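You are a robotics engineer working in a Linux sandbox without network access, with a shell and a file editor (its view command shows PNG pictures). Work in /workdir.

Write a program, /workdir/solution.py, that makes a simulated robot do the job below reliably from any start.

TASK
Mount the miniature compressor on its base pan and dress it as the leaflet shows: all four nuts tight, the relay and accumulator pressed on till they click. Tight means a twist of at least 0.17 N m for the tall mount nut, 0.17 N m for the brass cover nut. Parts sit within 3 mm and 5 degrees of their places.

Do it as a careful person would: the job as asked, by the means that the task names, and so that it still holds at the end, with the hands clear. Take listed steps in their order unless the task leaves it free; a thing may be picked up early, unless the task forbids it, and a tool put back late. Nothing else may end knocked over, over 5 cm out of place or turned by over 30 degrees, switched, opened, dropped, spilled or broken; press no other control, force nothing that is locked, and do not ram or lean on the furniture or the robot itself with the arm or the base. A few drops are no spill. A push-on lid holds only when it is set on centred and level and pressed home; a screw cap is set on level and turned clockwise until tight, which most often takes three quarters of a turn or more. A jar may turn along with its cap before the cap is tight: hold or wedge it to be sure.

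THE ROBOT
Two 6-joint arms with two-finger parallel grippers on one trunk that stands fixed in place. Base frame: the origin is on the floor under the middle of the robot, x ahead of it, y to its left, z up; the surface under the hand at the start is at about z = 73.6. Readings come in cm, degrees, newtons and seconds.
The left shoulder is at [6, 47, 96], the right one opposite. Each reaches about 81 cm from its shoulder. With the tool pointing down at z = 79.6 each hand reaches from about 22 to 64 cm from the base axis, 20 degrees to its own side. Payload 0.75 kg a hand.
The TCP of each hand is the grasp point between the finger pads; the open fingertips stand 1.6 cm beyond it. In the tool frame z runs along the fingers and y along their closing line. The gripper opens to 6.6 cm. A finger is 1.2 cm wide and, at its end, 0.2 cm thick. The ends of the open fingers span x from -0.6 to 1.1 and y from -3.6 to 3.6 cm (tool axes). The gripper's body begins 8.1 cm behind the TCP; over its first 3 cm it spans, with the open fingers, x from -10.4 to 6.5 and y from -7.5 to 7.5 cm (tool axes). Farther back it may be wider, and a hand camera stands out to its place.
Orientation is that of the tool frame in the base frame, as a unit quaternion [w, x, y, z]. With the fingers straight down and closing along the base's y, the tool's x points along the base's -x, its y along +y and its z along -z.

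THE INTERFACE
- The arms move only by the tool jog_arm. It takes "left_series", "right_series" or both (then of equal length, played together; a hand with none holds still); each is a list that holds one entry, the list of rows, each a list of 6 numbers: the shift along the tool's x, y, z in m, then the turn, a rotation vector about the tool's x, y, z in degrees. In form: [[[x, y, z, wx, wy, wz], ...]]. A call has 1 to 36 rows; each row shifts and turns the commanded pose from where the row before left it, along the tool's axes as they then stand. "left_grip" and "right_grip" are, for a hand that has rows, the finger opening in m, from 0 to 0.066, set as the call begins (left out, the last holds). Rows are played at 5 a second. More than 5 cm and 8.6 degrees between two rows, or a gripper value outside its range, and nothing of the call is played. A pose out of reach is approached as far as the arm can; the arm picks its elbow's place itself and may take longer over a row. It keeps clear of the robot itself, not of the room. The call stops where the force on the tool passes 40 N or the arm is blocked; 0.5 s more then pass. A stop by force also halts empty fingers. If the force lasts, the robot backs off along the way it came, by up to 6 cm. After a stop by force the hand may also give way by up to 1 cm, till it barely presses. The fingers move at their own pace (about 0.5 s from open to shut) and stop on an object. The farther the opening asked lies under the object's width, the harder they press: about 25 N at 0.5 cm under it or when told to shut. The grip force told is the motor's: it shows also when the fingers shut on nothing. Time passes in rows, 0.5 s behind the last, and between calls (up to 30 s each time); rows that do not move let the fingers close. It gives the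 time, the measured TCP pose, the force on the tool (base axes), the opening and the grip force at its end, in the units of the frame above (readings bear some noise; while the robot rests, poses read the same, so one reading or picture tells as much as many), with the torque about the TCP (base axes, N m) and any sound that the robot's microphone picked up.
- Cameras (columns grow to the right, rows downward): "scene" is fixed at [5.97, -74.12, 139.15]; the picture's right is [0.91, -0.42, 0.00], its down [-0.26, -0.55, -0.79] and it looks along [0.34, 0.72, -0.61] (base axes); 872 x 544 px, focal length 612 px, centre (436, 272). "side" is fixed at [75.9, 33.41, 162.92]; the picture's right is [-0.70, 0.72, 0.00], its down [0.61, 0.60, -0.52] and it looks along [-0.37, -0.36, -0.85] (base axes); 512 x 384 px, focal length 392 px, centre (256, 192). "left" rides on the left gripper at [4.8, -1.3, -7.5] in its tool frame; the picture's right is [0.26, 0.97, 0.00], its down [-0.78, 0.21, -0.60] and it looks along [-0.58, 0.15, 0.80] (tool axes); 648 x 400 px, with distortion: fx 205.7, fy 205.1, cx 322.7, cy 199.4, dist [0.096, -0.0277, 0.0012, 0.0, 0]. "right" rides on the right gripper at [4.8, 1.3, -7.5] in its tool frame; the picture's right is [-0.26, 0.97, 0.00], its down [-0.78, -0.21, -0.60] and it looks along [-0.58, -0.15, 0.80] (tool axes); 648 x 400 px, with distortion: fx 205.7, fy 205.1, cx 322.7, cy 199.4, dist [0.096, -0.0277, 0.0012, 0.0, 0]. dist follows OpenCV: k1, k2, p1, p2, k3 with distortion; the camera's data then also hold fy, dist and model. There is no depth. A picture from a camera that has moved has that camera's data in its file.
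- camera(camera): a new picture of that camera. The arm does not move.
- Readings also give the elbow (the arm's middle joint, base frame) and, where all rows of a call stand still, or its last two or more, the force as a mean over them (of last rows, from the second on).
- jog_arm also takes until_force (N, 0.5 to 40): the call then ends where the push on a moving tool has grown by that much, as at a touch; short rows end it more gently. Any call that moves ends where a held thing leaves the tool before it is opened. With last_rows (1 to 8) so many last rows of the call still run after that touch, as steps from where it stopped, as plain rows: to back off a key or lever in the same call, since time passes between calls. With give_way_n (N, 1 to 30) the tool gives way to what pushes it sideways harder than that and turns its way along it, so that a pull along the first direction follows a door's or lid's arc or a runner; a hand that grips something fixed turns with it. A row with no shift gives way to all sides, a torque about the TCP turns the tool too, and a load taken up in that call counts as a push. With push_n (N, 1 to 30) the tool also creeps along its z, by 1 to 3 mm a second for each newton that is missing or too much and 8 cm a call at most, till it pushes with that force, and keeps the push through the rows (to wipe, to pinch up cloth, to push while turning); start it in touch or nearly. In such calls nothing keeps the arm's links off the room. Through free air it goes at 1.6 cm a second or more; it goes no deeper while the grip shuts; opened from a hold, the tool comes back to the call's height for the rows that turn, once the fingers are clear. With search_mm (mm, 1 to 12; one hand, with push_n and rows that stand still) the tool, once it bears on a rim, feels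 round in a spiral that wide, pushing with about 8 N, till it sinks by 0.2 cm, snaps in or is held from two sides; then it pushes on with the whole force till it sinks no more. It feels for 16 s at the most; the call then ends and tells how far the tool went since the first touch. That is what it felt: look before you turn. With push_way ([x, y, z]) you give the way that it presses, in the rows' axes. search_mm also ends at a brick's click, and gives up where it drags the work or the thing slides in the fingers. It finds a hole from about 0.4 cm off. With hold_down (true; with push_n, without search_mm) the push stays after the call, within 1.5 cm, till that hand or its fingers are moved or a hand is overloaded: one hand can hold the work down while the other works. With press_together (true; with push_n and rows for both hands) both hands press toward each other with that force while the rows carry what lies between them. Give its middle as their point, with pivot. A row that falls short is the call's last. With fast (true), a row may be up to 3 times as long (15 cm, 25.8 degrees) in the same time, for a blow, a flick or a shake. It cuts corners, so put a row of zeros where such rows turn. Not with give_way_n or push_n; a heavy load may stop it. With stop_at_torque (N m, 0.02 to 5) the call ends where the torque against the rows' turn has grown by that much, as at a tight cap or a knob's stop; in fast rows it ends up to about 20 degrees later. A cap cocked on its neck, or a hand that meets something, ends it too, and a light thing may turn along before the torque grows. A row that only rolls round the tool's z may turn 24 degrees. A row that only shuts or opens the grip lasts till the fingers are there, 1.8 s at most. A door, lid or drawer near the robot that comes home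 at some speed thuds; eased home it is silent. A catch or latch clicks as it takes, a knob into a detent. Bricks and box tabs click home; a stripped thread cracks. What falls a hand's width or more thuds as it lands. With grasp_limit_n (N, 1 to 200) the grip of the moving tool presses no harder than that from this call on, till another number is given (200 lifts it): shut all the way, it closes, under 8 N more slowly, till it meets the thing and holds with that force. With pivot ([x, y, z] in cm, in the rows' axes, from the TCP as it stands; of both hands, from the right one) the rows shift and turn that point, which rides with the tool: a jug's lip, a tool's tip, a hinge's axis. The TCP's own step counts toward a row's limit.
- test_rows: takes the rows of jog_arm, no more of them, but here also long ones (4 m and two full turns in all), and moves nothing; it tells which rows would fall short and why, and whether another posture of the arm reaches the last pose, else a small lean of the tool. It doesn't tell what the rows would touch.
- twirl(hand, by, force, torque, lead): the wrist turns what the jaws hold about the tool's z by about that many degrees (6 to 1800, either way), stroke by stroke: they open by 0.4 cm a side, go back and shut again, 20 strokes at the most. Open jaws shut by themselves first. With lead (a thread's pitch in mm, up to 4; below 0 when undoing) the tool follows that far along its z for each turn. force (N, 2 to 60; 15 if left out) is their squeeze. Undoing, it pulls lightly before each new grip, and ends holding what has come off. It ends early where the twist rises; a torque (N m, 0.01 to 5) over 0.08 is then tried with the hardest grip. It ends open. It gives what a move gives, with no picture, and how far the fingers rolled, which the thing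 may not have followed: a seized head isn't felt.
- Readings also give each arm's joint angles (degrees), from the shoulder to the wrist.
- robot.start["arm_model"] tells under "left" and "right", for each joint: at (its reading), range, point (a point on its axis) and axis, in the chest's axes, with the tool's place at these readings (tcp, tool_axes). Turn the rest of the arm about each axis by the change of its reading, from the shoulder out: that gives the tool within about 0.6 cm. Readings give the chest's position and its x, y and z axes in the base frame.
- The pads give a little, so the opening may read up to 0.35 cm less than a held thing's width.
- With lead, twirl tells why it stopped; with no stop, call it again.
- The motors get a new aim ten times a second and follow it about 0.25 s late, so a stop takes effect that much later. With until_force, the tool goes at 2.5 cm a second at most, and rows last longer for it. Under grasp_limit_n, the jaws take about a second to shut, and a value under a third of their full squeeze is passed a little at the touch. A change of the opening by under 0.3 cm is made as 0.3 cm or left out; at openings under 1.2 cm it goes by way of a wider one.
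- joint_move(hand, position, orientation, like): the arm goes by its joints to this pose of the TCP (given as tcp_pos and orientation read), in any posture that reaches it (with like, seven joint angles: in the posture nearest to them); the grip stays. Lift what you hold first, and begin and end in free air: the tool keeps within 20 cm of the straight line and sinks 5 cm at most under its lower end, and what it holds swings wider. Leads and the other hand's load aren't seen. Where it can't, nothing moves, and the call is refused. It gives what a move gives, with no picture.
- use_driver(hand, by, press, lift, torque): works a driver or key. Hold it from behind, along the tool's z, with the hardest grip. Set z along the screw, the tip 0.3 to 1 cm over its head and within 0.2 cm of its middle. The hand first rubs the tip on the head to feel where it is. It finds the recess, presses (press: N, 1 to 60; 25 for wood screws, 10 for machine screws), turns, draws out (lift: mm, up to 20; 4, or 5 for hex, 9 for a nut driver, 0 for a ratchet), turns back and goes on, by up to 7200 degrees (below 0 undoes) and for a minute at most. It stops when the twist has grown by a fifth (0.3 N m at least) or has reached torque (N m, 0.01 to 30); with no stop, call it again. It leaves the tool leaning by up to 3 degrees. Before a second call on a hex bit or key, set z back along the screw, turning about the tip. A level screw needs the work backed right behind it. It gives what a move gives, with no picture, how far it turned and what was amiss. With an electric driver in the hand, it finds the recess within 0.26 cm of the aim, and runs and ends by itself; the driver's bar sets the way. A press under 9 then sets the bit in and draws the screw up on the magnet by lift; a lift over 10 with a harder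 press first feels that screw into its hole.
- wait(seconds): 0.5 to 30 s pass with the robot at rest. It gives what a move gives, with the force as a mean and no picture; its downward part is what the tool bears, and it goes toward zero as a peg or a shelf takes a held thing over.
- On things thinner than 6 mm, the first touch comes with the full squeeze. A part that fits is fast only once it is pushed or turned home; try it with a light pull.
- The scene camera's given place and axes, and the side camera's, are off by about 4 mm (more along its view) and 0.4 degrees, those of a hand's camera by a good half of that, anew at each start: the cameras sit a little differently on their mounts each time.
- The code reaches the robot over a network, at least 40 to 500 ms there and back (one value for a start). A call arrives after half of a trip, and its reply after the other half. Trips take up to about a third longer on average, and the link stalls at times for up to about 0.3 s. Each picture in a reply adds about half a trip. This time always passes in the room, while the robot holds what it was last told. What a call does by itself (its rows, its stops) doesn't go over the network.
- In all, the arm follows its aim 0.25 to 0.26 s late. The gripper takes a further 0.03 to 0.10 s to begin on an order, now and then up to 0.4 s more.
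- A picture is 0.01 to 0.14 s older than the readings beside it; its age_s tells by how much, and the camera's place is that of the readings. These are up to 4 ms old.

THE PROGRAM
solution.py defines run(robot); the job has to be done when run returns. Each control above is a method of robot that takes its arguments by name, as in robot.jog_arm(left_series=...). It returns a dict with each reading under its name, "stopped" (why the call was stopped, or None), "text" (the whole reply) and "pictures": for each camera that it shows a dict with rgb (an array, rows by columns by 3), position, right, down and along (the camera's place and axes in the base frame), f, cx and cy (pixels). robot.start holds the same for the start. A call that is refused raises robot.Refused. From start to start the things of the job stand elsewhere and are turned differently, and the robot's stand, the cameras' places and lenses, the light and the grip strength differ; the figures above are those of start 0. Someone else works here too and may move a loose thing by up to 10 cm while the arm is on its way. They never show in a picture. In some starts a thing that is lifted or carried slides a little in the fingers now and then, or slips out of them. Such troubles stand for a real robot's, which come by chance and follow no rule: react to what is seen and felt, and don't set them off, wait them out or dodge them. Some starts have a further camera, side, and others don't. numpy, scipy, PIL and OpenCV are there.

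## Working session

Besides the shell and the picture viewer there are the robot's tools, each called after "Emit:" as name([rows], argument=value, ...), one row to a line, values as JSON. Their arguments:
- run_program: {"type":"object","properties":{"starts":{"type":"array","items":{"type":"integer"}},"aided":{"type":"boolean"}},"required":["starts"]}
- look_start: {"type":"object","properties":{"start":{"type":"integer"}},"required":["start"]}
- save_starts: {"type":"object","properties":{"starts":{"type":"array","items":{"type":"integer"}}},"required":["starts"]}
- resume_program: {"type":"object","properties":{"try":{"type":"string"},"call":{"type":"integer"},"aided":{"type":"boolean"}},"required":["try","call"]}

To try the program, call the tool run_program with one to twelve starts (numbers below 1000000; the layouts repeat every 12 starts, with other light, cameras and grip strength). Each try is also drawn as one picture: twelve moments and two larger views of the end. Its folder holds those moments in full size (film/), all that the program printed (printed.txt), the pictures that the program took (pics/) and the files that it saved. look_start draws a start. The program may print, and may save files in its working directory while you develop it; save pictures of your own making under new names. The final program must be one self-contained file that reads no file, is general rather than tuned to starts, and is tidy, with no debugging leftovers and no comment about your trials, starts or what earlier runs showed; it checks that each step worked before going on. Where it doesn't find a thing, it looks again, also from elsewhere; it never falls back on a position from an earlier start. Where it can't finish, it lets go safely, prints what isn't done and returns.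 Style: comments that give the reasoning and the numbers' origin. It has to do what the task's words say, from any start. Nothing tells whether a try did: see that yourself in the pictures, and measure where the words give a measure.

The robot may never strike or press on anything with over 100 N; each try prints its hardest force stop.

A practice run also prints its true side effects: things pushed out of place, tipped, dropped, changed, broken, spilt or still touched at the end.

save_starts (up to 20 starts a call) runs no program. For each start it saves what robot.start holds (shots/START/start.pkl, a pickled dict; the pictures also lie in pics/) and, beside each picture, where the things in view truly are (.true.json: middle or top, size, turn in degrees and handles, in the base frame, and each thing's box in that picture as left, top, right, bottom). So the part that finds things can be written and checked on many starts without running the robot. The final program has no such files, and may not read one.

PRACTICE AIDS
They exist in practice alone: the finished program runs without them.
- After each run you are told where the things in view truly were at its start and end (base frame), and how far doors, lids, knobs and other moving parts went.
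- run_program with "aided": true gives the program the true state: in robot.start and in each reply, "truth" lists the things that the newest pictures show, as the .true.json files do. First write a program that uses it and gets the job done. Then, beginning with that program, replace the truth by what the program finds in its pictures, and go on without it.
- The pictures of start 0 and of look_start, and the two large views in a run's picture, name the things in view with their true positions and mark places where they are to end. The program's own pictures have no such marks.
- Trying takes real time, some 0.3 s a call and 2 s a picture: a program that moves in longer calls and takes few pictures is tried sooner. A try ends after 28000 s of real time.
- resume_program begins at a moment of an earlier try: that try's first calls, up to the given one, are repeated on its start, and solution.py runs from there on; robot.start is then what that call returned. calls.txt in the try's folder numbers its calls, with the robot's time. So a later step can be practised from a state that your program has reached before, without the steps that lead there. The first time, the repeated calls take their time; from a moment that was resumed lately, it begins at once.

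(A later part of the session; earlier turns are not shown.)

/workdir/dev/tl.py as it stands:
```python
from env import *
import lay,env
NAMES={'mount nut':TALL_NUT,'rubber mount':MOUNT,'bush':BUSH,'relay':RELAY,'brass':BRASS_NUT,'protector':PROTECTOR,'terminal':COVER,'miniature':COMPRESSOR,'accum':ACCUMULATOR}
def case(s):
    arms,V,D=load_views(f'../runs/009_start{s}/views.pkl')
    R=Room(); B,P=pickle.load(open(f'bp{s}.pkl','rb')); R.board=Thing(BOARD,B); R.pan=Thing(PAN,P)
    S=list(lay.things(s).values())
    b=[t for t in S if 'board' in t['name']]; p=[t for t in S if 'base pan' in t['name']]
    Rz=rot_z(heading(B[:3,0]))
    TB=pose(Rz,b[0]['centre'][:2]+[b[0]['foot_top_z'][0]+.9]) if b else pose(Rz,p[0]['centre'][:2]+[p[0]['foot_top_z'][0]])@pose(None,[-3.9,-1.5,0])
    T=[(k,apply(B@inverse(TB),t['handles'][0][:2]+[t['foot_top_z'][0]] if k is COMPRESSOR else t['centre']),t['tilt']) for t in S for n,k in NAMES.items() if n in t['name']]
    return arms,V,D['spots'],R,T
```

View /workdir/v/a.png

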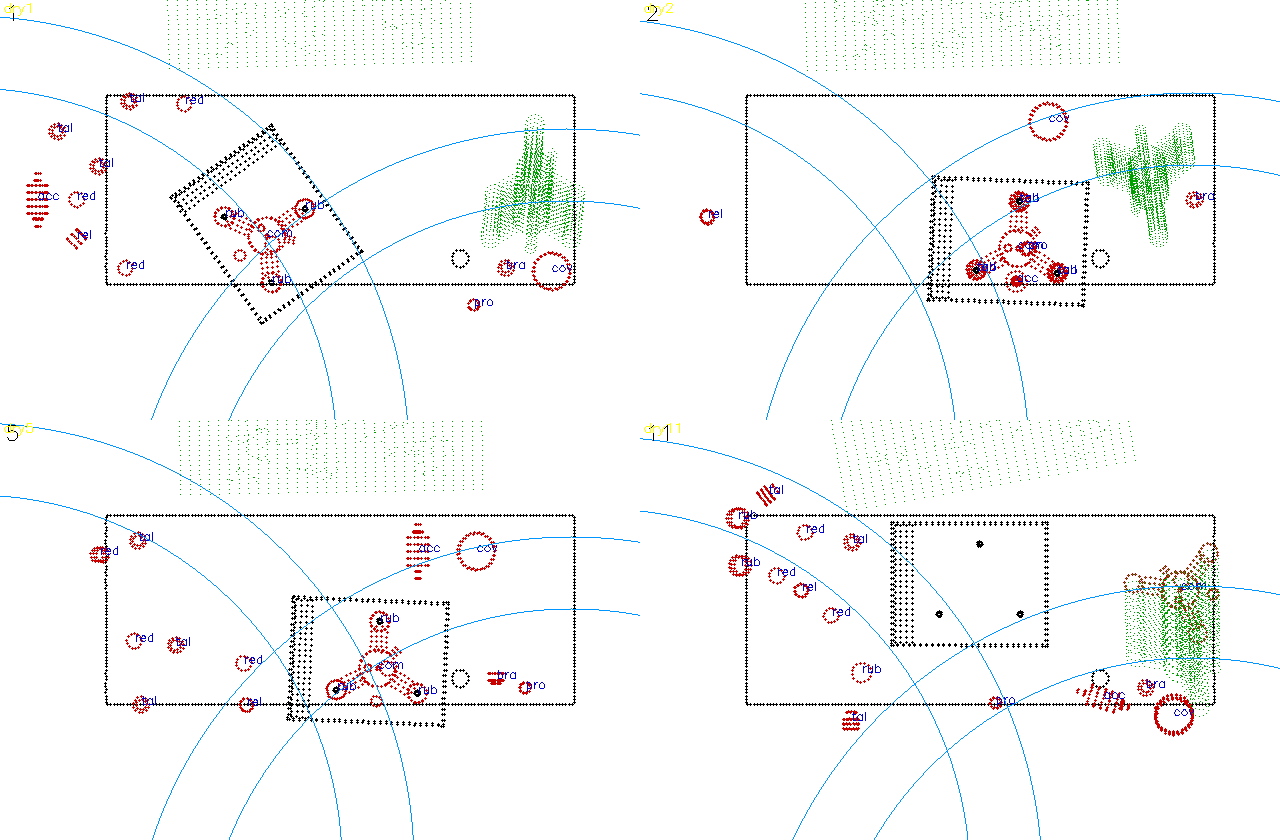

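```bash
cd /workdir; ls; wc -l src/*; cat mk; cat dev/dry.py
```

```text
dev
lg
lq
mk
mont.py
mx
pics
rep.py
runs
shots
showtrue.py
sm
snaps.py
solution.py
src
src_026
src_029
start0
v
   162 src/10_geometry.py
    71 src/20_gripper.py
   279 src/30_arm.py
   183 src/40_views.py
   190 src/50_shapes.py
   149 src/55_fitting.py
   163 src/60_room.py
   230 src/65_finding.py
   413 src/70_hands.py
   515 src/80_assembly.py
  2355 total
#!/bin/bash
# mk [UPTO] [RESUME] [SKIP]
cd /workdir; cat src/*.py dev/devlib.py > solution.py; echo "UPTO=${1:-99}; RESUME='${2:-}'; SKIP=[${3:-}]" >> solution.py; cat dev/main.py >> solution.py; python3 -c "import solution"
from tl import *
import sys,traceback
class Dry(Job):
    def __init__(self,arms,R):
        self.arms,self.room,self.sighted=arms,R,None; self.legs=[]; self.looks=0; self.placed={}
        for a in arms: a.q=PARK.copy(); a.held=None; a.opening=6.6
    def go(self,arm,way,**o): arm.q=way[-1]
    def look_round(self,centre,subject=None,count=3,distance=15.,arm=None):
        for a in self.arms: a.look=lambda:None; a.set_opening=lambda o,a=a:setattr(a,'opening',o)
        v=super().look_round(centre,subject,count,distance,arm); self.looks+=len(v)
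        if len(v)<count: self.legs.append(f'FEW{len(v)}')
    def inspect(self,p): self.look_round(apply(p.T,p.kind.middle),p,4,11.5+1.5*p.kind.span); return True
    def sight(self,arm,parent):
        if self.sighted!=(arm,parent): self.look_round(apply(parent.T, STUD_CIRCLE + 5 * UP if parent is self.room.pan else 7 * UP), None, 4, 18, arm); self.sighted=arm,parent
    def take_stock(self,r=()): pass
    def take(self,arm,part,st,hold):
        c,tool=st.best_tool(arm,hold); arm.opening=opening_for(part.kind,hold); self.travel(arm,backed_off(tool,part.kind.standoff))
        arm.held,arm.hold=part,inverse(tool)@part.T
        if part.kind is COMPRESSOR and arm.overreach(tool): w=self.plan_slide(arm,part,arm.overreach(tool))[0]; tool=shifted(tool,w); self.legs.append(f'SLIDE{w[:2].round()}{arm.overreach(tool):.1f}')
        arm.q=arm.joints_for(shifted(tool,2*UP),False); arm.opening=part.kind.width(hold)
        self.legs.append(f'{part.kind.name.split()[-1][:3] if part.kind is not BRASS_NUT else "bra"}:{arm.hand[0]}{angle(tool[:3,2],-UP):.0f}'+(f'({c:.0f})' if c>2.5 else ''))
    def set_down(self,arm,st):
        c,tool=st.best_tool(arm,arm.hold,10); self.travel(arm,shifted(tool,st.rise*UP)); p=arm.held; p.T=tool@arm.hold; arm.held=None
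        arm.q=arm.joints_for(backed_off(tool,p.kind.standoff),False); self.legs[-1]+=f'>{angle(tool[:3,2],-UP):.0f}'+('L' if abs(p.T[2,2])<.5 else '')+(f'({c:.0f})' if c>2.5 else '')
        if p.kind is COMPRESSOR: self.legs[-1]+=f'OVER{arm.overreach(tool):.1f}'
    def draw_pan(self,arm,handle,way):
        c,tool=self.pan_grip(arm,handle,way); B=inverse(self.room.board.T)@self.drawn(handle,way)
        self.legs.append(f'[DRAW {c:.1f} {arm.hand[0]} {handle.round()} lean{angle(tool[:3,2],-UP):.0f} {abs(tool[:3,1]@unit(way)):.1f} asl{angle(way[:2],(arm.chain.shoulder-tool[:3,3])[:2]):.0f}-> {B[:2,3].round(1)} {rotvec(B)[2]:.0f}]'); self.room.move(self.room.pan,self.drawn(handle,way))
    def mount(self,step):
        room=self.room; parent = room.pan if step.on_pan else next(part for part in room.parts if part.kind is COMPRESSOR)
        self.bring_pan_near(); arm=self.fetch(step,parent); p=arm.held; self.set_down(arm,self.goal(step,p,parent)); p.parent=parent; self.placed[step]=1; self.legs[-1]+='!'
env.LOG=open('/tmp/dry.txt','w')
for s in map(int,sys.argv[1:]):
    arms,V,sp,R,T=case(s); R0=env._U(open(f'room{s}.pkl','rb')).load(); R.clutter=R0.clutter; t=time.process_time()
    for k,p,tilt in T:
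        m=min((m for m in R0.parts if m.kind is k),key=lambda m:norm(m.at-p))
        if norm(m.at-p)>0.8 or abs(angle(m.axis,UP)-tilt)>8 or tilt==0 and k is not COMPRESSOR: m=Thing(k.shape,pose(R.board.T[:3,:3]@rot_z(77*s)@rot_y(tilt),p),k)
        m.parent=None; R.parts.append(m)
    for k,(n,*_) in KIT.items():
        for m in R0.parts:
            if m.kind is k and len(R.loose(k))<n and all(norm(m.at-o.at)>2 for o in R.parts): m.parent=None; R.parts.append(m)
    J=Dry(arms,R)
    try:
        J.bring_pan_near()
        for st in STEPS: J.mount(st)
    except Trouble as e: J.legs.append('TROUBLE '+str(e)+' '+'/'.join(f.name for f in traceback.extract_tb(e.__traceback__)))
    im=np.full((420,640,3),255,np.uint8); Bi=inverse(R.board.T); P=lambda p:(lambda p:(int(340-p[1]*6.5),int(190-p[0]*6.5)))(apply(Bi,p))
    for th in R.things():
        for p in apply(th.T,th.shape.skin): cv2.circle(im,P(p),1,(0,0,0) if not th.kind else (0,0,200),-1)
        if th.kind: cv2.putText(im,th.kind.name[:3],P(th.at),0,0.4,(200,0,0))
    for p in [*R.clutter,*R.lane]: cv2.circle(im,P(p),0,(0,160,0),-1)
    for a in arms:
        for r in (57,68): cv2.circle(im,P(a.chain.shoulder),int(r*6.5),(255,150,0))
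    cv2.putText(im,str(s),(5,20),0,0.7,(0,0,0)); cv2.imwrite(f'/workdir/v/dry{s}.png',im)
    print(f'L{s} cpu {time.process_time()-t:.0f} legs {len(J.legs)} looks {J.looks}',' '.join(J.legs),flush=True)
```

```bash
cd /workdir; cat src/80_assembly.py
```

```text
# ---------------------------------------------------------------------------------------------
# The leaflet's steps.
# ---------------------------------------------------------------------------------------------

class Step:
    """One part's way into its seat, which is given in the frame of the pan or of the compressor.
    entry is the height above the seat at which part and seat first meet, catch that at which the
    part waits to be screwed or pressed home. aside keeps it off the centre stud on its way down."""

    def __init__(self, kind, on_pan, seat, entry, catch=0.0, most_lean=35, aside=(0, 0, 0)):
        self.kind, self.on_pan, self.seat = kind, on_pan, pose(None, seat)
        self.entry, self.catch, self.most_lean, self.aside = entry, catch, most_lean, np.array(aside)


STUDS = STUD_CIRCLE + FEET
STEPS = [*[Step(MOUNT, True, stud + 2.1 * UP, 4.5) for stud in STUDS],
         Step(COMPRESSOR, True, STUD_CIRCLE + 3.1 * UP, 2.6, most_lean=56),
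         *[Step(BUSH, True, stud + 4.1 * UP, 2.4) for stud in STUDS],
         *[Step(TALL_NUT, True, stud + 6.2 * UP, 0.8, 0.55, most_lean=2) for stud in STUDS],
         Step(ACCUMULATOR, False, (*SOCKET, 6.4), 1.05, 0.15, most_lean=56),
         Step(PROTECTOR, False, (*POCKET, 8.8), 0.65, most_lean=25, aside=(0, -0.6, 0)),
         Step(RELAY, False, (*POST, 8.85), 0.7, 0.46, most_lean=25, aside=(0, 0.6, 0)),
         Step(COVER, False, (0, 0, 9.3), 2.1),
         Step(BRASS_NUT, False, (0, 0, 11.6), 0.8, 0.5, most_lean=2)]
# Where the pan can be gripped (along its front rim and by its studs), and the middle of its weight.
PAN_HANDLES = np.vstack([slab([0.15 - PAN_HALF[0]], range(-9, 6, 2), [PAN_RIM + 0.25]), STUDS + 4.5 * UP])
PAN_MIDDLE = np.array([0, 2.2, 0])
# Points of the pan that have to be over the board, or it tips on its skids when the accumulator is pressed.
PAN_BEARING = np.array([[-2, -10.5, 0], [-2, 10.5, 0], [-5.5, 0, 0]])
LIFTING_REACH = 56   # how far from its shoulder a leaning hand can lift the compressor
HOVER = 2.2          # the height above the entry from which a seat is last looked at
ROLL_END = 160.0     # the wrist's roll is used this far either way
TIGHT = 0.28         # N m: the task's 0.17, with a margin for the wrist's friction of up to 0.05
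# Where the fingertips press on a part that clicks home: their height on it, and their opening.
PRESS_POINTS = {RELAY: (1.05, 0.8), ACCUMULATOR: (2.9, 1.2)}
NUTS = (TALL_NUT, BRASS_NUT)
TRIES = 6            # how often a step is begun before the job is given up


class Job(Hands):
    def __init__(self, robot):
        super().__init__(robot)
        self.sighted = None    # the arm that has last seen a seat from near, and the seat's owner
        self.unmoved = []      # parts that could not be got out of the pan's way
        self.placed = {}       # for each step, the part that is in its seat and the arm that put it there

    # The pan's place. A nut can be turned only with the tool upright, which an arm manages to
    # about 59 cm from its shoulder, and so the pan has to be drawn nearer.

    def reach_for_nuts(self, T):
        """For the pan at T, how much farther the better placed arm could reach over its studs."""
        nuts = apply(T, [*(STUDS + 6.2 * UP), STUD_CIRCLE + 14.7 * UP])
        wrists = nuts + (WRIST_TO_TCP + 2 + HOVER + 1) * UP
        return max(60.0 - np.linalg.norm(wrists - arm.chain.shoulder, axis=1).max() for arm in self.arms)

    def wishes(self):
        """What may be asked of the pan's pose, the most first; each gives the cm to spare. Where no
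        one place suits the nuts and the arm next to the compressor, the compressor goes in first, as
        near to that arm as may be."""
        for compressor in self.room.loose(COMPRESSOR):
            def within(reach, T):
                return reach - norm((apply(T, STUD_CIRCLE) - self.nearer_arm(compressor.at).chain.shoulder)[:2])

            return [lambda T: min(within(LIFTING_REACH + 2, T), self.reach_for_nuts(T)),
                    *(functools.partial(within, LIFTING_REACH + more) for more in (3, 7, 10))]
        return [self.reach_for_nuts]

    def from_edge(self, T):
        """How much nearer to the board's front edge the pan could stand."""
        return apply(inverse(self.room.board.T) @ T, PAN_BEARING)[:, 0].min() + BOARD_HALF[0]

    def in_the_way(self, workplace):
        return [part for part in self.room.loose() if part not in self.unmoved
                and self.room.leeway(apply(part.T, part.shape.skin), workplace, 1.2 if part.kind is COMPRESSOR else 3).min() < 0]

    def drawn(self, handle, way):
        """The pan's pose once a handle is drawn along a way. Its middle swings in behind the handle
        like a trailer; 8 cm is the radius at which a plate of its size rubs."""
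        T = self.room.pan.T
        lever = T[:3, :3] @ ((handle - PAN_MIDDLE) * [1, 1, 0])
        before = math.radians(wrap(heading(way) - heading(lever)))
        after = 2 * math.atan(math.tan(before / 2) * math.exp(-norm(way) * norm(lever) / (8 ** 2 + norm(lever) ** 2)))
        return shifted(T, way) @ pose(rot_z(math.degrees(before - after)), handle) @ pose(None, -handle)

    def pan_grip(self, arm, handle, way, cleared=()):
        """(cost, tool pose) of the best grip by which to draw a handle along a way."""
        pan = self.room.pan

        def extra_cost(arm, tool):
            if handle[2] < 3.0 and abs(tool[:3, 1] @ pan.T[:3, 0]) < 0.99:
                return math.inf
            # Across the fingers' closing line only friction holds.
            return 3 * (1 - (tool[:3, 1] @ unit(way)) ** 2) + strain(arm, shifted(tool, way))

        stance = Stance(HANDLE, pan.T @ pose(None, handle), Space(self.room, cleared), [arm], extra_cost=extra_cost)
        return stance.best_tool(arm, HANDLE.holds[stance.costs.argmin()])

    def plan_draw(self, wish):
        """(workplace, arm, handle, way) that meets a wish with the least drawing, turning and clearing, or None."""
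        room, plans = self.room, []
        for place in apply(room.board.T, slab(np.arange(-8, 4.1), np.arange(-6, 26.1), [0])):
            way = place - room.pan.at
            if wish(shifted(room.pan.T, way)) < -2:
                continue
            for handle, arm in itertools.product(PAN_HANDLES, self.arms):
                # The waist is too soft to shove the pan sideways, so an arm moves it in line with its shoulder.
                aslant = 90 - abs(90 - angle(way[:2], (arm.chain.shoulder - apply(room.pan.T, handle) - way / 2)[:2]))
                T = self.drawn(handle, way)
                if aslant < 30 and self.from_edge(T) > 0 and wish(T) > 1:
                    plans.append((0.6 * norm(way) + 0.3 * abs(rotvec(inverse(room.board.T) @ T)[2]) + (aslant / 15) ** 2,
                                  T, arm, handle, way))
        fixed = np.vstack([room.holder] + [apply(part.T, part.shape.skin) for part in self.unmoved])
        best = math.inf, None
        for cost, T, *draw in sorted(plans, key=lambda plan: plan[0]):
            if cost < best[0] and room.leeway(fixed, T, 1.5).min() > -0.7:
                cleared = self.in_the_way(T)
                cost += 2 * sum(part.kind.span for part in cleared)
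                if cost < best[0] - 1:
                    best = min(best, (cost + self.pan_grip(*draw, cleared)[0], (T, *draw)), key=lambda plan: plan[0])
        return best[1]

    def clear_way(self):
        """Move the loose parts out of the pan's way, the big ones first. Returns whether that could be done."""
        for compressor in self.room.loose(COMPRESSOR):
            arm = self.nearer_arm(compressor.at)
            self.plan_slide(arm, compressor, max(0.0, norm((compressor.at - arm.chain.shoulder)[:2]) - LIFTING_REACH))
        for _ in range(20):
            parts = self.in_the_way(self.room.workplace)
            if not parts:
                return True
            movable = next((part for part in sorted(parts, key=lambda part: -part.kind.span) if self.next_leg(part)), None)
            part = movable or parts[0]
            part = self.locate(part.kind, part)
            if part in self.in_the_way(self.room.workplace):
                if not self.next_leg(part):
                    if movable:
                        continue
                    self.unmoved.append(part)
                    return False
                self.put_aside(part)
        raise Trouble("the pan's way could not be cleared")

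    def draw_pan(self, arm, handle, way):
        pan = self.room.pan
        self.sight(arm, pan)
        tool = self.pan_grip(arm, handle, way)[1]
        if tool is None:
            raise Trouble("there is no room to grip the pan")
        tool = shifted(tool, -0.25 * UP)
        arm.set_opening(2.4)
        self.travel(arm, backed_off(tool, 5))
        self.close_in(arm, tool, 5)
        arm.squeeze()
        # It slides at about 17 N, for which the soft joints need some 4 cm of lead. The lead is
        # kept in the joints' own terms, from how far they still trail. The aim's height gives way
        # to the vertical force, so that the pan is neither lifted nor pressed down.
        lead, rise, count = np.zeros(6), 0.0, math.ceil(norm(way) / 1.5)
        for number in range(1, count + 5):
            goal = arm.joints_for(shifted(tool, min(1, number / count) * way + rise * UP), strict=False)
            start, end = arm.command, arm.holding(goal) + lead
            arm.play([start + share * (end - start) for share in np.linspace(0.2, 1, 5)])
            log("   drawn", arm.miss(tool), arm.force, arm.opening)
            if arm.stopped or arm.opening < 0.1 or arm.miss(tool) @ unit(way) > norm(way) - 0.3:
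                break
            lead += 0.6 * (goal - arm.q)
            rise += 0.04 * (arm.force[2] + 2)
        self.room.move(pan, self.drawn(handle, arm.miss(tool) * [1, 1, 0]))
        arm.rest()
        arm.regain_command()
        arm.set_opening(2.4)
        arm.glide(backed_off(arm.tool, 6), 0.6)
        self.sighted = None

    def bring_pan_near(self):
        room = self.room
        for _ in range(6):
            room.workplace = room.pan.T
            for wish in self.wishes():
                # Once work has begun, the reserve in the reach takes up the pan's small shifts.
                if wish(room.pan.T) > (-1 if self.placed else 0):
                    return
                plan = self.plan_draw(wish)
                if plan:
                    break
            else:
                # From the board's front it cannot be drawn sideways, so it is first pushed back.
                plan = self.plan_draw(lambda T: self.from_edge(T) - min(11.5, self.from_edge(room.pan.T) + 8))
                if not plan:
                    break
            room.workplace, *draw = plan
            log("DRAW", draw[0].hand, *draw[1:], apply(inverse(self.room.board.T), self.room.workplace[:3, 3]), rotvec(inverse(self.room.board.T) @ self.room.workplace)[2], [part.kind.name for part in self.in_the_way(self.room.workplace)])
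            if self.clear_way():
                self.draw_pan(*draw)
                self.unmoved = []
                self.take_stock()
            log("PAN", apply(inverse(self.room.board.T), self.room.pan.at), rotvec(inverse(self.room.board.T) @ self.room.pan.T), wish(self.room.pan.T))
        raise Trouble("the pan could not be drawn into reach")

    # Seating a part

    def sight(self, arm, parent):
        """Look at the pan or the compressor with the arm that is to work on it: what is left of that
        arm's errors is then the same in the looking and in the doing."""
        if self.sighted != (arm, parent):
            on_pan = parent is self.room.pan
            views = self.look_round(apply(parent.T, STUD_CIRCLE + 5 * UP if on_pan else 7 * UP), None, 4, 18, arm)
            fit = self.refit(parent, views, [0.5, 0.5, 0.2, 0.3, 0.3, 3], 1.0)
            if fit.support < BELIEVED:
                self.take_stock()
                raise Trouble("the pan is not where it was")
            self.room.move(parent, fit.T)
            self.sighted = arm, parent

    def goal(self, step, part, parent):
        def roll_used(arm, tool):
            return abs(MIRROR[arm.hand] * arm.joints_for(tool)[5] + ROLL_END) / 20 if step.most_lean < 5 else 0

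        return Stance(part.kind, parent.T @ step.seat, Space(self.room, [part]), self.arms, step.entry + HOVER,
                      step.most_lean, 0.9, roll_used)

    def fetch(self, step, parent):
        """Get a part for this step into a hand that can seat it, by way of the board if it has to
        change hands or be turned over. Returns that arm."""
        part = None
        for _ in range(8):
            part = self.locate(step.kind, part)
            goal = self.goal(step, part, parent)
            leg = self.open_leg(part, [goal])
            if not leg:
                continue
            start, arm, hold, end = leg
            if end is goal:
                self.sight(arm, parent)
            self.take(arm, part, start, hold)
            if end is goal:
                return arm
            self.set_down(arm, end)
        raise Trouble("the %s does not get nearer to its place" % step.kind.name)

    def insert(self, arm, step, parent):
        """Lower the held part as far as it goes without force. Returns the tool's pose with the part
        right home, and the part's foot in the tool frame."""
        part, kind = arm.held, step.kind
        tool = self.goal(step, part, parent).best_tool(arm, arm.hold, 4 if kind in NUTS else 12)[1]
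        if tool is None:
            raise Trouble("the %s has turned in the fingers" % kind.name)
        self.travel(arm, shifted(tool, parent.T[:3, :3] @ step.aside + (step.entry + HOVER) * UP))
        for _ in range(3):
            fit = self.refit(parent, [self.check_hold(arm)], [0.06, 0.06, 0.02, 0.05, 0.05, 0.3])
            if fit.count > 45 and fit.support < BELIEVED:
                raise Trouble("the seat of the %s is not where it was" % kind.name)
            seat = (fit if fit.count > 45 else parent).T @ step.seat
            if kind is not COMPRESSOR:
                seat[:3, :3] = swing(part.axis, seat[:3, 2] * np.sign(part.axis[2])) @ part.T[:3, :3]
            tool = seat @ inverse(arm.hold)
            foot = apply(inverse(tool), seat[:3, 3] + kind.foot)
            arm.glide(shifted(tool, (step.entry + 0.55) * UP), 0.5)
            if not arm.settle(shifted(tool, (step.entry + 0.45) * UP), foot, 0.09 if kind.rubber else 0.06, 0.25):
                arm.lift(HOVER)
                break
            log("  above", arm.miss(tool, foot), truth(self, part.kind, part.at))
            if kind.rubber:
                # Rubber is held so lightly that it would slide in the fingers unfelt, so this is looked for.
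                hold = arm.hold
                arm.lower(tool, foot, step.entry - 0.5)
                self.check_hold(arm)
                if norm(arm.hold[:3, 3] - hold[:3, 3]) < 0.3 and angle(arm.hold[:3, 2], hold[:3, 2]) < 10:
                    arm.lower(tool, foot, 0.3)
            elif arm.lower(tool, foot, step.catch - 0.3) > step.catch + 0.2 and kind not in NUTS:
                log("  stuck", arm.miss(tool, foot), arm.force, truth(self, part.kind, part.at))
                arm.pause(2, push_n=9, search_mm=2.5, push_way=(-arm.tool[2, :3]).tolist())
            miss = arm.miss(tool, foot)
            log("  lowered", miss, arm.force, truth(self, part.kind, part.at))
            self.check_grip(arm)
            if miss[2] < step.catch + 0.35 and norm(miss[:2]) < 0.45:
                return shifted(tool, miss * [0.5, 0.5, 0]), foot
            arm.rest()
            arm.lift(step.entry + 1.2 - miss[2])
        raise Trouble("the %s does not go into its seat" % kind.name)

    def confirm(self, arm, part, step, parent, proud):
        """See that the part sits where it should, or up to proud cm higher."""
        def sits(fit, within):
            miss = fit.T[:3, 3] - part.at
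            miss[2] -= np.clip(miss[2], 0, proud)
            return fit.support > BELIEVED and norm(miss) < within and angle(fit.T[:3, 2], part.axis) < 25 * within

        if not sits(self.refit(part, [arm.look()], [0.2, 0.2, 0.1, 4, 4, 1]), 0.22):
            views = self.look_round(apply(part.T, part.kind.middle), part, 4, 14, arm)
            self.room.move(parent, self.refit(parent, views, [0.3, 0.3, 0.1, 0.2, 0.2, 2], 0.6).T)
            sights = self.room.sights(views, part, radius=part.kind.height + step.entry)
            fit = max((Fit(part.shape, shifted(part.T, rise * UP), sights).refine(LOOSE)
                       for rise in np.arange(0, step.entry + 0.4, 0.4)), key=lambda fit: fit.gain)
            log("  confirm", fit.T[:3, 3] - part.at, angle(fit.T[:3, 2], part.axis), fit.support, fit.gain, snap(fit))
            if not sits(fit, 0.32):
                part.T, part.parent = fit.T, None
                del self.placed[step]
                raise Trouble("the %s does not sit in its place" % part.kind.name)

    # Pressing home

    @property
    def clicked(self):
        return any(arm.clicked for arm in self.arms)

    def press_till_click(self, arm, tool, point, pushes):
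        for push in pushes:
            arm.press(tool, point, push)
            log("   press", push, arm.miss(tool, point), arm.force, arm.clicked)
            if arm.stopped or self.clicked:
                break
        arm.rest()
        arm.regain_command()

    def press_from_above(self, arm, part):
        """Press on the part's top with the fingertips. They can push harder than a grip, which
        slips at 25 N, and leave the part free to stand straight. Returns the arm that has done it:
        the given one, if that reaches."""
        height, opening = PRESS_POINTS[part.kind]
        tip = np.array([PAD[0], 0, FINGERTIP])

        def best_tool():
            stance = Stance(part.kind, part.T, Space(self.room, [part]), [arm], slack=opening - 2 * part.kind.radius)
            return stance.best_tool(arm, pose(rot_y(180), tip) @ pose(None, -height * UP))[1]

        if best_tool() is None:
            arm = self.other(arm)
            self.sight(arm, part.parent)
        tool = best_tool()
        if tool is None:
            raise Trouble("the %s cannot be pressed from above" % part.kind.name)
        self.travel(arm, shifted(tool, 3 * UP))
        arm.set_opening(opening)
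        arm.glide(shifted(tool, (part.kind.height / 2 - height + 0.5) * UP), 0.5)
        arm.settle(shifted(tool, (part.kind.height / 2 - height + 0.4) * UP), tip)
        arm.lower(tool, tip, -0.5)
        self.press_till_click(arm, tool, tip, (15, 20, 24, 28, 31, 34))
        arm.glide(shifted(tool, 3.5 * UP), 0.5)
        arm.set_opening(3.5)
        return arm

    # Screwing on

    def roll_to(self, arm, roll, **options):
        arm.roll(roll - MIRROR[arm.hand] * arm.command[5], **options)

    def start_thread(self, arm, step, parent):
        """Turn the nut under a light push, then draw the barely closed fingers off it. A nut that
        has taken the thread stays behind; a firm pull would shift the pan."""
        nut = arm.held
        for _ in range(3):
            tool, foot = self.insert(arm, step, parent)
            arm.press(tool, foot, 4)
            self.roll_to(arm, ROLL_END, pace=12, grasp_limit_n=15)
            arm.rest()
            log("  turned", arm.miss(tool, foot), arm.force, arm.moment, truth(self, nut.kind, nut.at))
            arm.pause(grasp_limit_n=3)
            arm.lift(2.0)
            arm.pause(2)
            log("  pulled", arm.miss(tool), arm.force, arm.opening, truth(self, nut.kind, nut.at))
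            if arm.opening < 2 * nut.kind.radius - 0.4:
                arm.held = None
                return
            arm.squeeze()
        raise Trouble("the %s does not take the thread" % nut.kind.name)

    def centre_on(self, arm, nut, step):
        """Find the nut between the open fingers. The two pictures are half a turn of the wrist apart,
        which cancels the errors in the camera's place."""
        views = []
        for roll in (ROLL_END - 70, -90):
            self.roll_to(arm, roll)
            views.append(arm.look())
        seat = nut.T = nut.parent.T @ step.seat
        nut.T = shifted(seat, step.catch / 2 * UP)
        fit = self.refit(nut, views, [0.3, 0.3, 0.3, 0.5, 0.5, 1], 0.6)
        shift = (fit.T[:3, 3] - seat[:3, 3]) if fit.support > BELIEVED else None
        nut.T = seat
        log("  centre", shift, truth(self, nut.kind, nut.at))
        if shift is not None:
            self.room.move(self.room.pan, shifted(self.room.pan.T, shift * [1, 1, 0]))
        return shift is not None

    def pull_tight(self, arm):
        """Turn in small steps with the full grip. Once the nut bears, the twist grows by about 0.01 N m
        a degree. Returns whether the nut is tight."""
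        twists = []
        while len(twists) < (35 if max(twists, default=0) > 0.1 else 8):
            arm.roll(2.0, still=3)
            twists.append(arm.moment[2])
            log("   twist", arm.q[5], arm.moment)
            if min(twists[-2:]) > TIGHT:
                return True
        # A weak grip slips before that; many readings need less of a margin than two.
        return np.median(twists[-8:]) > TIGHT - 0.04

    def tighten(self, arm, nut, step):
        """Run the nut down with a light grip, which slips at about 0.1 N m, and pull it tight. That
        takes six turns of 1 mm. Returns whether it is tight."""
        wide, origin = 2 * nut.kind.radius + 0.8, np.zeros(3)

        def aim(rise=0.0):
            R = arm.tool[:3, :3]
            return pose(swing(R[:, 2], -nut.axis) @ R, nut.at + (nut.kind.height / 2 + 0.6 + rise) * UP)

        if norm(arm.miss(aim(), origin)) > 3:
            self.travel(arm, pose(rot_z(heading(nut.at - arm.chain.shoulder)) @ rot_y(180), aim(2.5)[:3, 3]))
        snug = False
        for stroke in range(14):
            arm.set_opening(wide)
            if stroke == 0 or snug:
                arm.settle(aim(0.6), origin, 0.2, 0.5)
                if not self.centre_on(arm, nut, step):
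                    return False
            self.roll_to(arm, -ROLL_END)
            if not arm.settle(aim(), origin, 0.12, 0.25):
                return False
            arm.rest(aim())
            log("  stroke", stroke, arm.miss(aim(), origin), arm.force, truth(self, nut.kind, nut.at))
            arm.squeeze(FULL_GRIP if snug else 11)
            if abs(arm.opening + 0.1 - 2 * nut.kind.radius) > 0.3:
                snug = True
                continue
            if snug and self.pull_tight(arm):
                return True
            self.roll_to(arm, ROLL_END, pace=ROW_ROLL if stroke < 4 else 12, grasp_limit_n=11, stop_at_torque=0.07)
            snug = arm.stopped or stroke > 5
            log("   ran", arm.q[5], arm.moment, arm.opening, arm.stopped, arm.miss(aim(), origin))
        return False

    # The steps

    def place(self, step, parent):
        """Bring the step's part into its seat and leave it there."""
        self.bring_pan_near()
        arm = self.fetch(step, parent)
        part = arm.held
        arm.clicked = self.other(arm).clicked = False
        try:
            if part.kind in NUTS:
                self.start_thread(arm, step, parent)
            else:
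                tool, foot = self.insert(arm, step, parent)
                if part.kind in PRESS_POINTS:
                    self.press_till_click(arm, tool, foot, (10, 14, 18))
                self.let_go(arm, 0.9)
        except Trouble as trouble:
            log("  trouble over the seat", trouble)
            # What leaves the fingers over its seat may have stayed there, which is looked at next.
            if norm(((arm.tool @ arm.hold) - parent.T @ step.seat)[:2, 3]) > 1 or not self.has_lost(arm):
                raise
            self.let_go(arm, 2 * part.kind.radius)
        part.T, part.parent = parent.T @ step.seat, parent
        self.placed[step] = arm, part

    def mount(self, step):
        parent = self.room.pan if step.on_pan else next(part for part in self.room.parts if part.kind is COMPRESSOR)
        if step in self.placed:
            self.sight(self.placed[step][0], parent)
        else:
            self.place(step, parent)
        (arm, part), fast = self.placed[step], True
        if part.kind in NUTS:
            fast = self.tighten(arm, part, step)
            arm.rest()
            arm.set_opening(2 * part.kind.radius + 0.8)
            arm.glide(backed_off(arm.tool, 3.5), 0.6)
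        elif part.kind in PRESS_POINTS:
            if not self.clicked:
                self.confirm(arm, part, step, parent, step.catch)
                arm = self.press_from_above(arm, part)
            fast = self.clicked
        self.confirm(arm, part, step, parent, 0.0 if fast else step.catch)
        if not fast:
            raise Trouble("the %s does not get %s" % (part.kind.name, "tight" if part.kind in NUTS else "to click"))
        if step.catch or part.kind is COMPRESSOR:
            self.sighted = None    # these may have shifted the pan
        log("MOUNTED", part.kind.name, part.at, truth(self, part.kind, part.at))

    def attempt(self, action, *arguments):
        """Do something; after trouble, empty the hands and begin it again from a fresh look."""
        for tries_left in range(TRIES - 1, -1, -1):
            try:
                for arm in self.arms:
                    self.empty_hand(arm)
                if self.room.pan and not self.stock_taken:
                    self.take_stock()
                return action(*arguments)
            except (Trouble, self.robot.Refused) as trouble:
                log("TROUBLE", trouble)
                self.sighted = None
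                if not tries_left:
                    raise Trouble(trouble) from trouble

    def withdraw(self):
        for arm in self.arms:
            if self.room.pan:
                self.park(arm)


def run(robot):
    job, done = Job(robot), 0
    try:
        job.attempt(job.explore)
        job.attempt(job.bring_pan_near)
        for step in STEPS:
            job.attempt(job.mount, step)
            done += 1
        print("The compressor is mounted and dressed.")
    except Trouble as trouble:
        print("Stopped, as %s. Not mounted: %s." % (trouble, ", ".join(step.kind.name for step in STEPS[done:])))
    try:
        job.attempt(job.withdraw)
    except Trouble as trouble:
        print("The hands could not be parked, as %s." % trouble)
```

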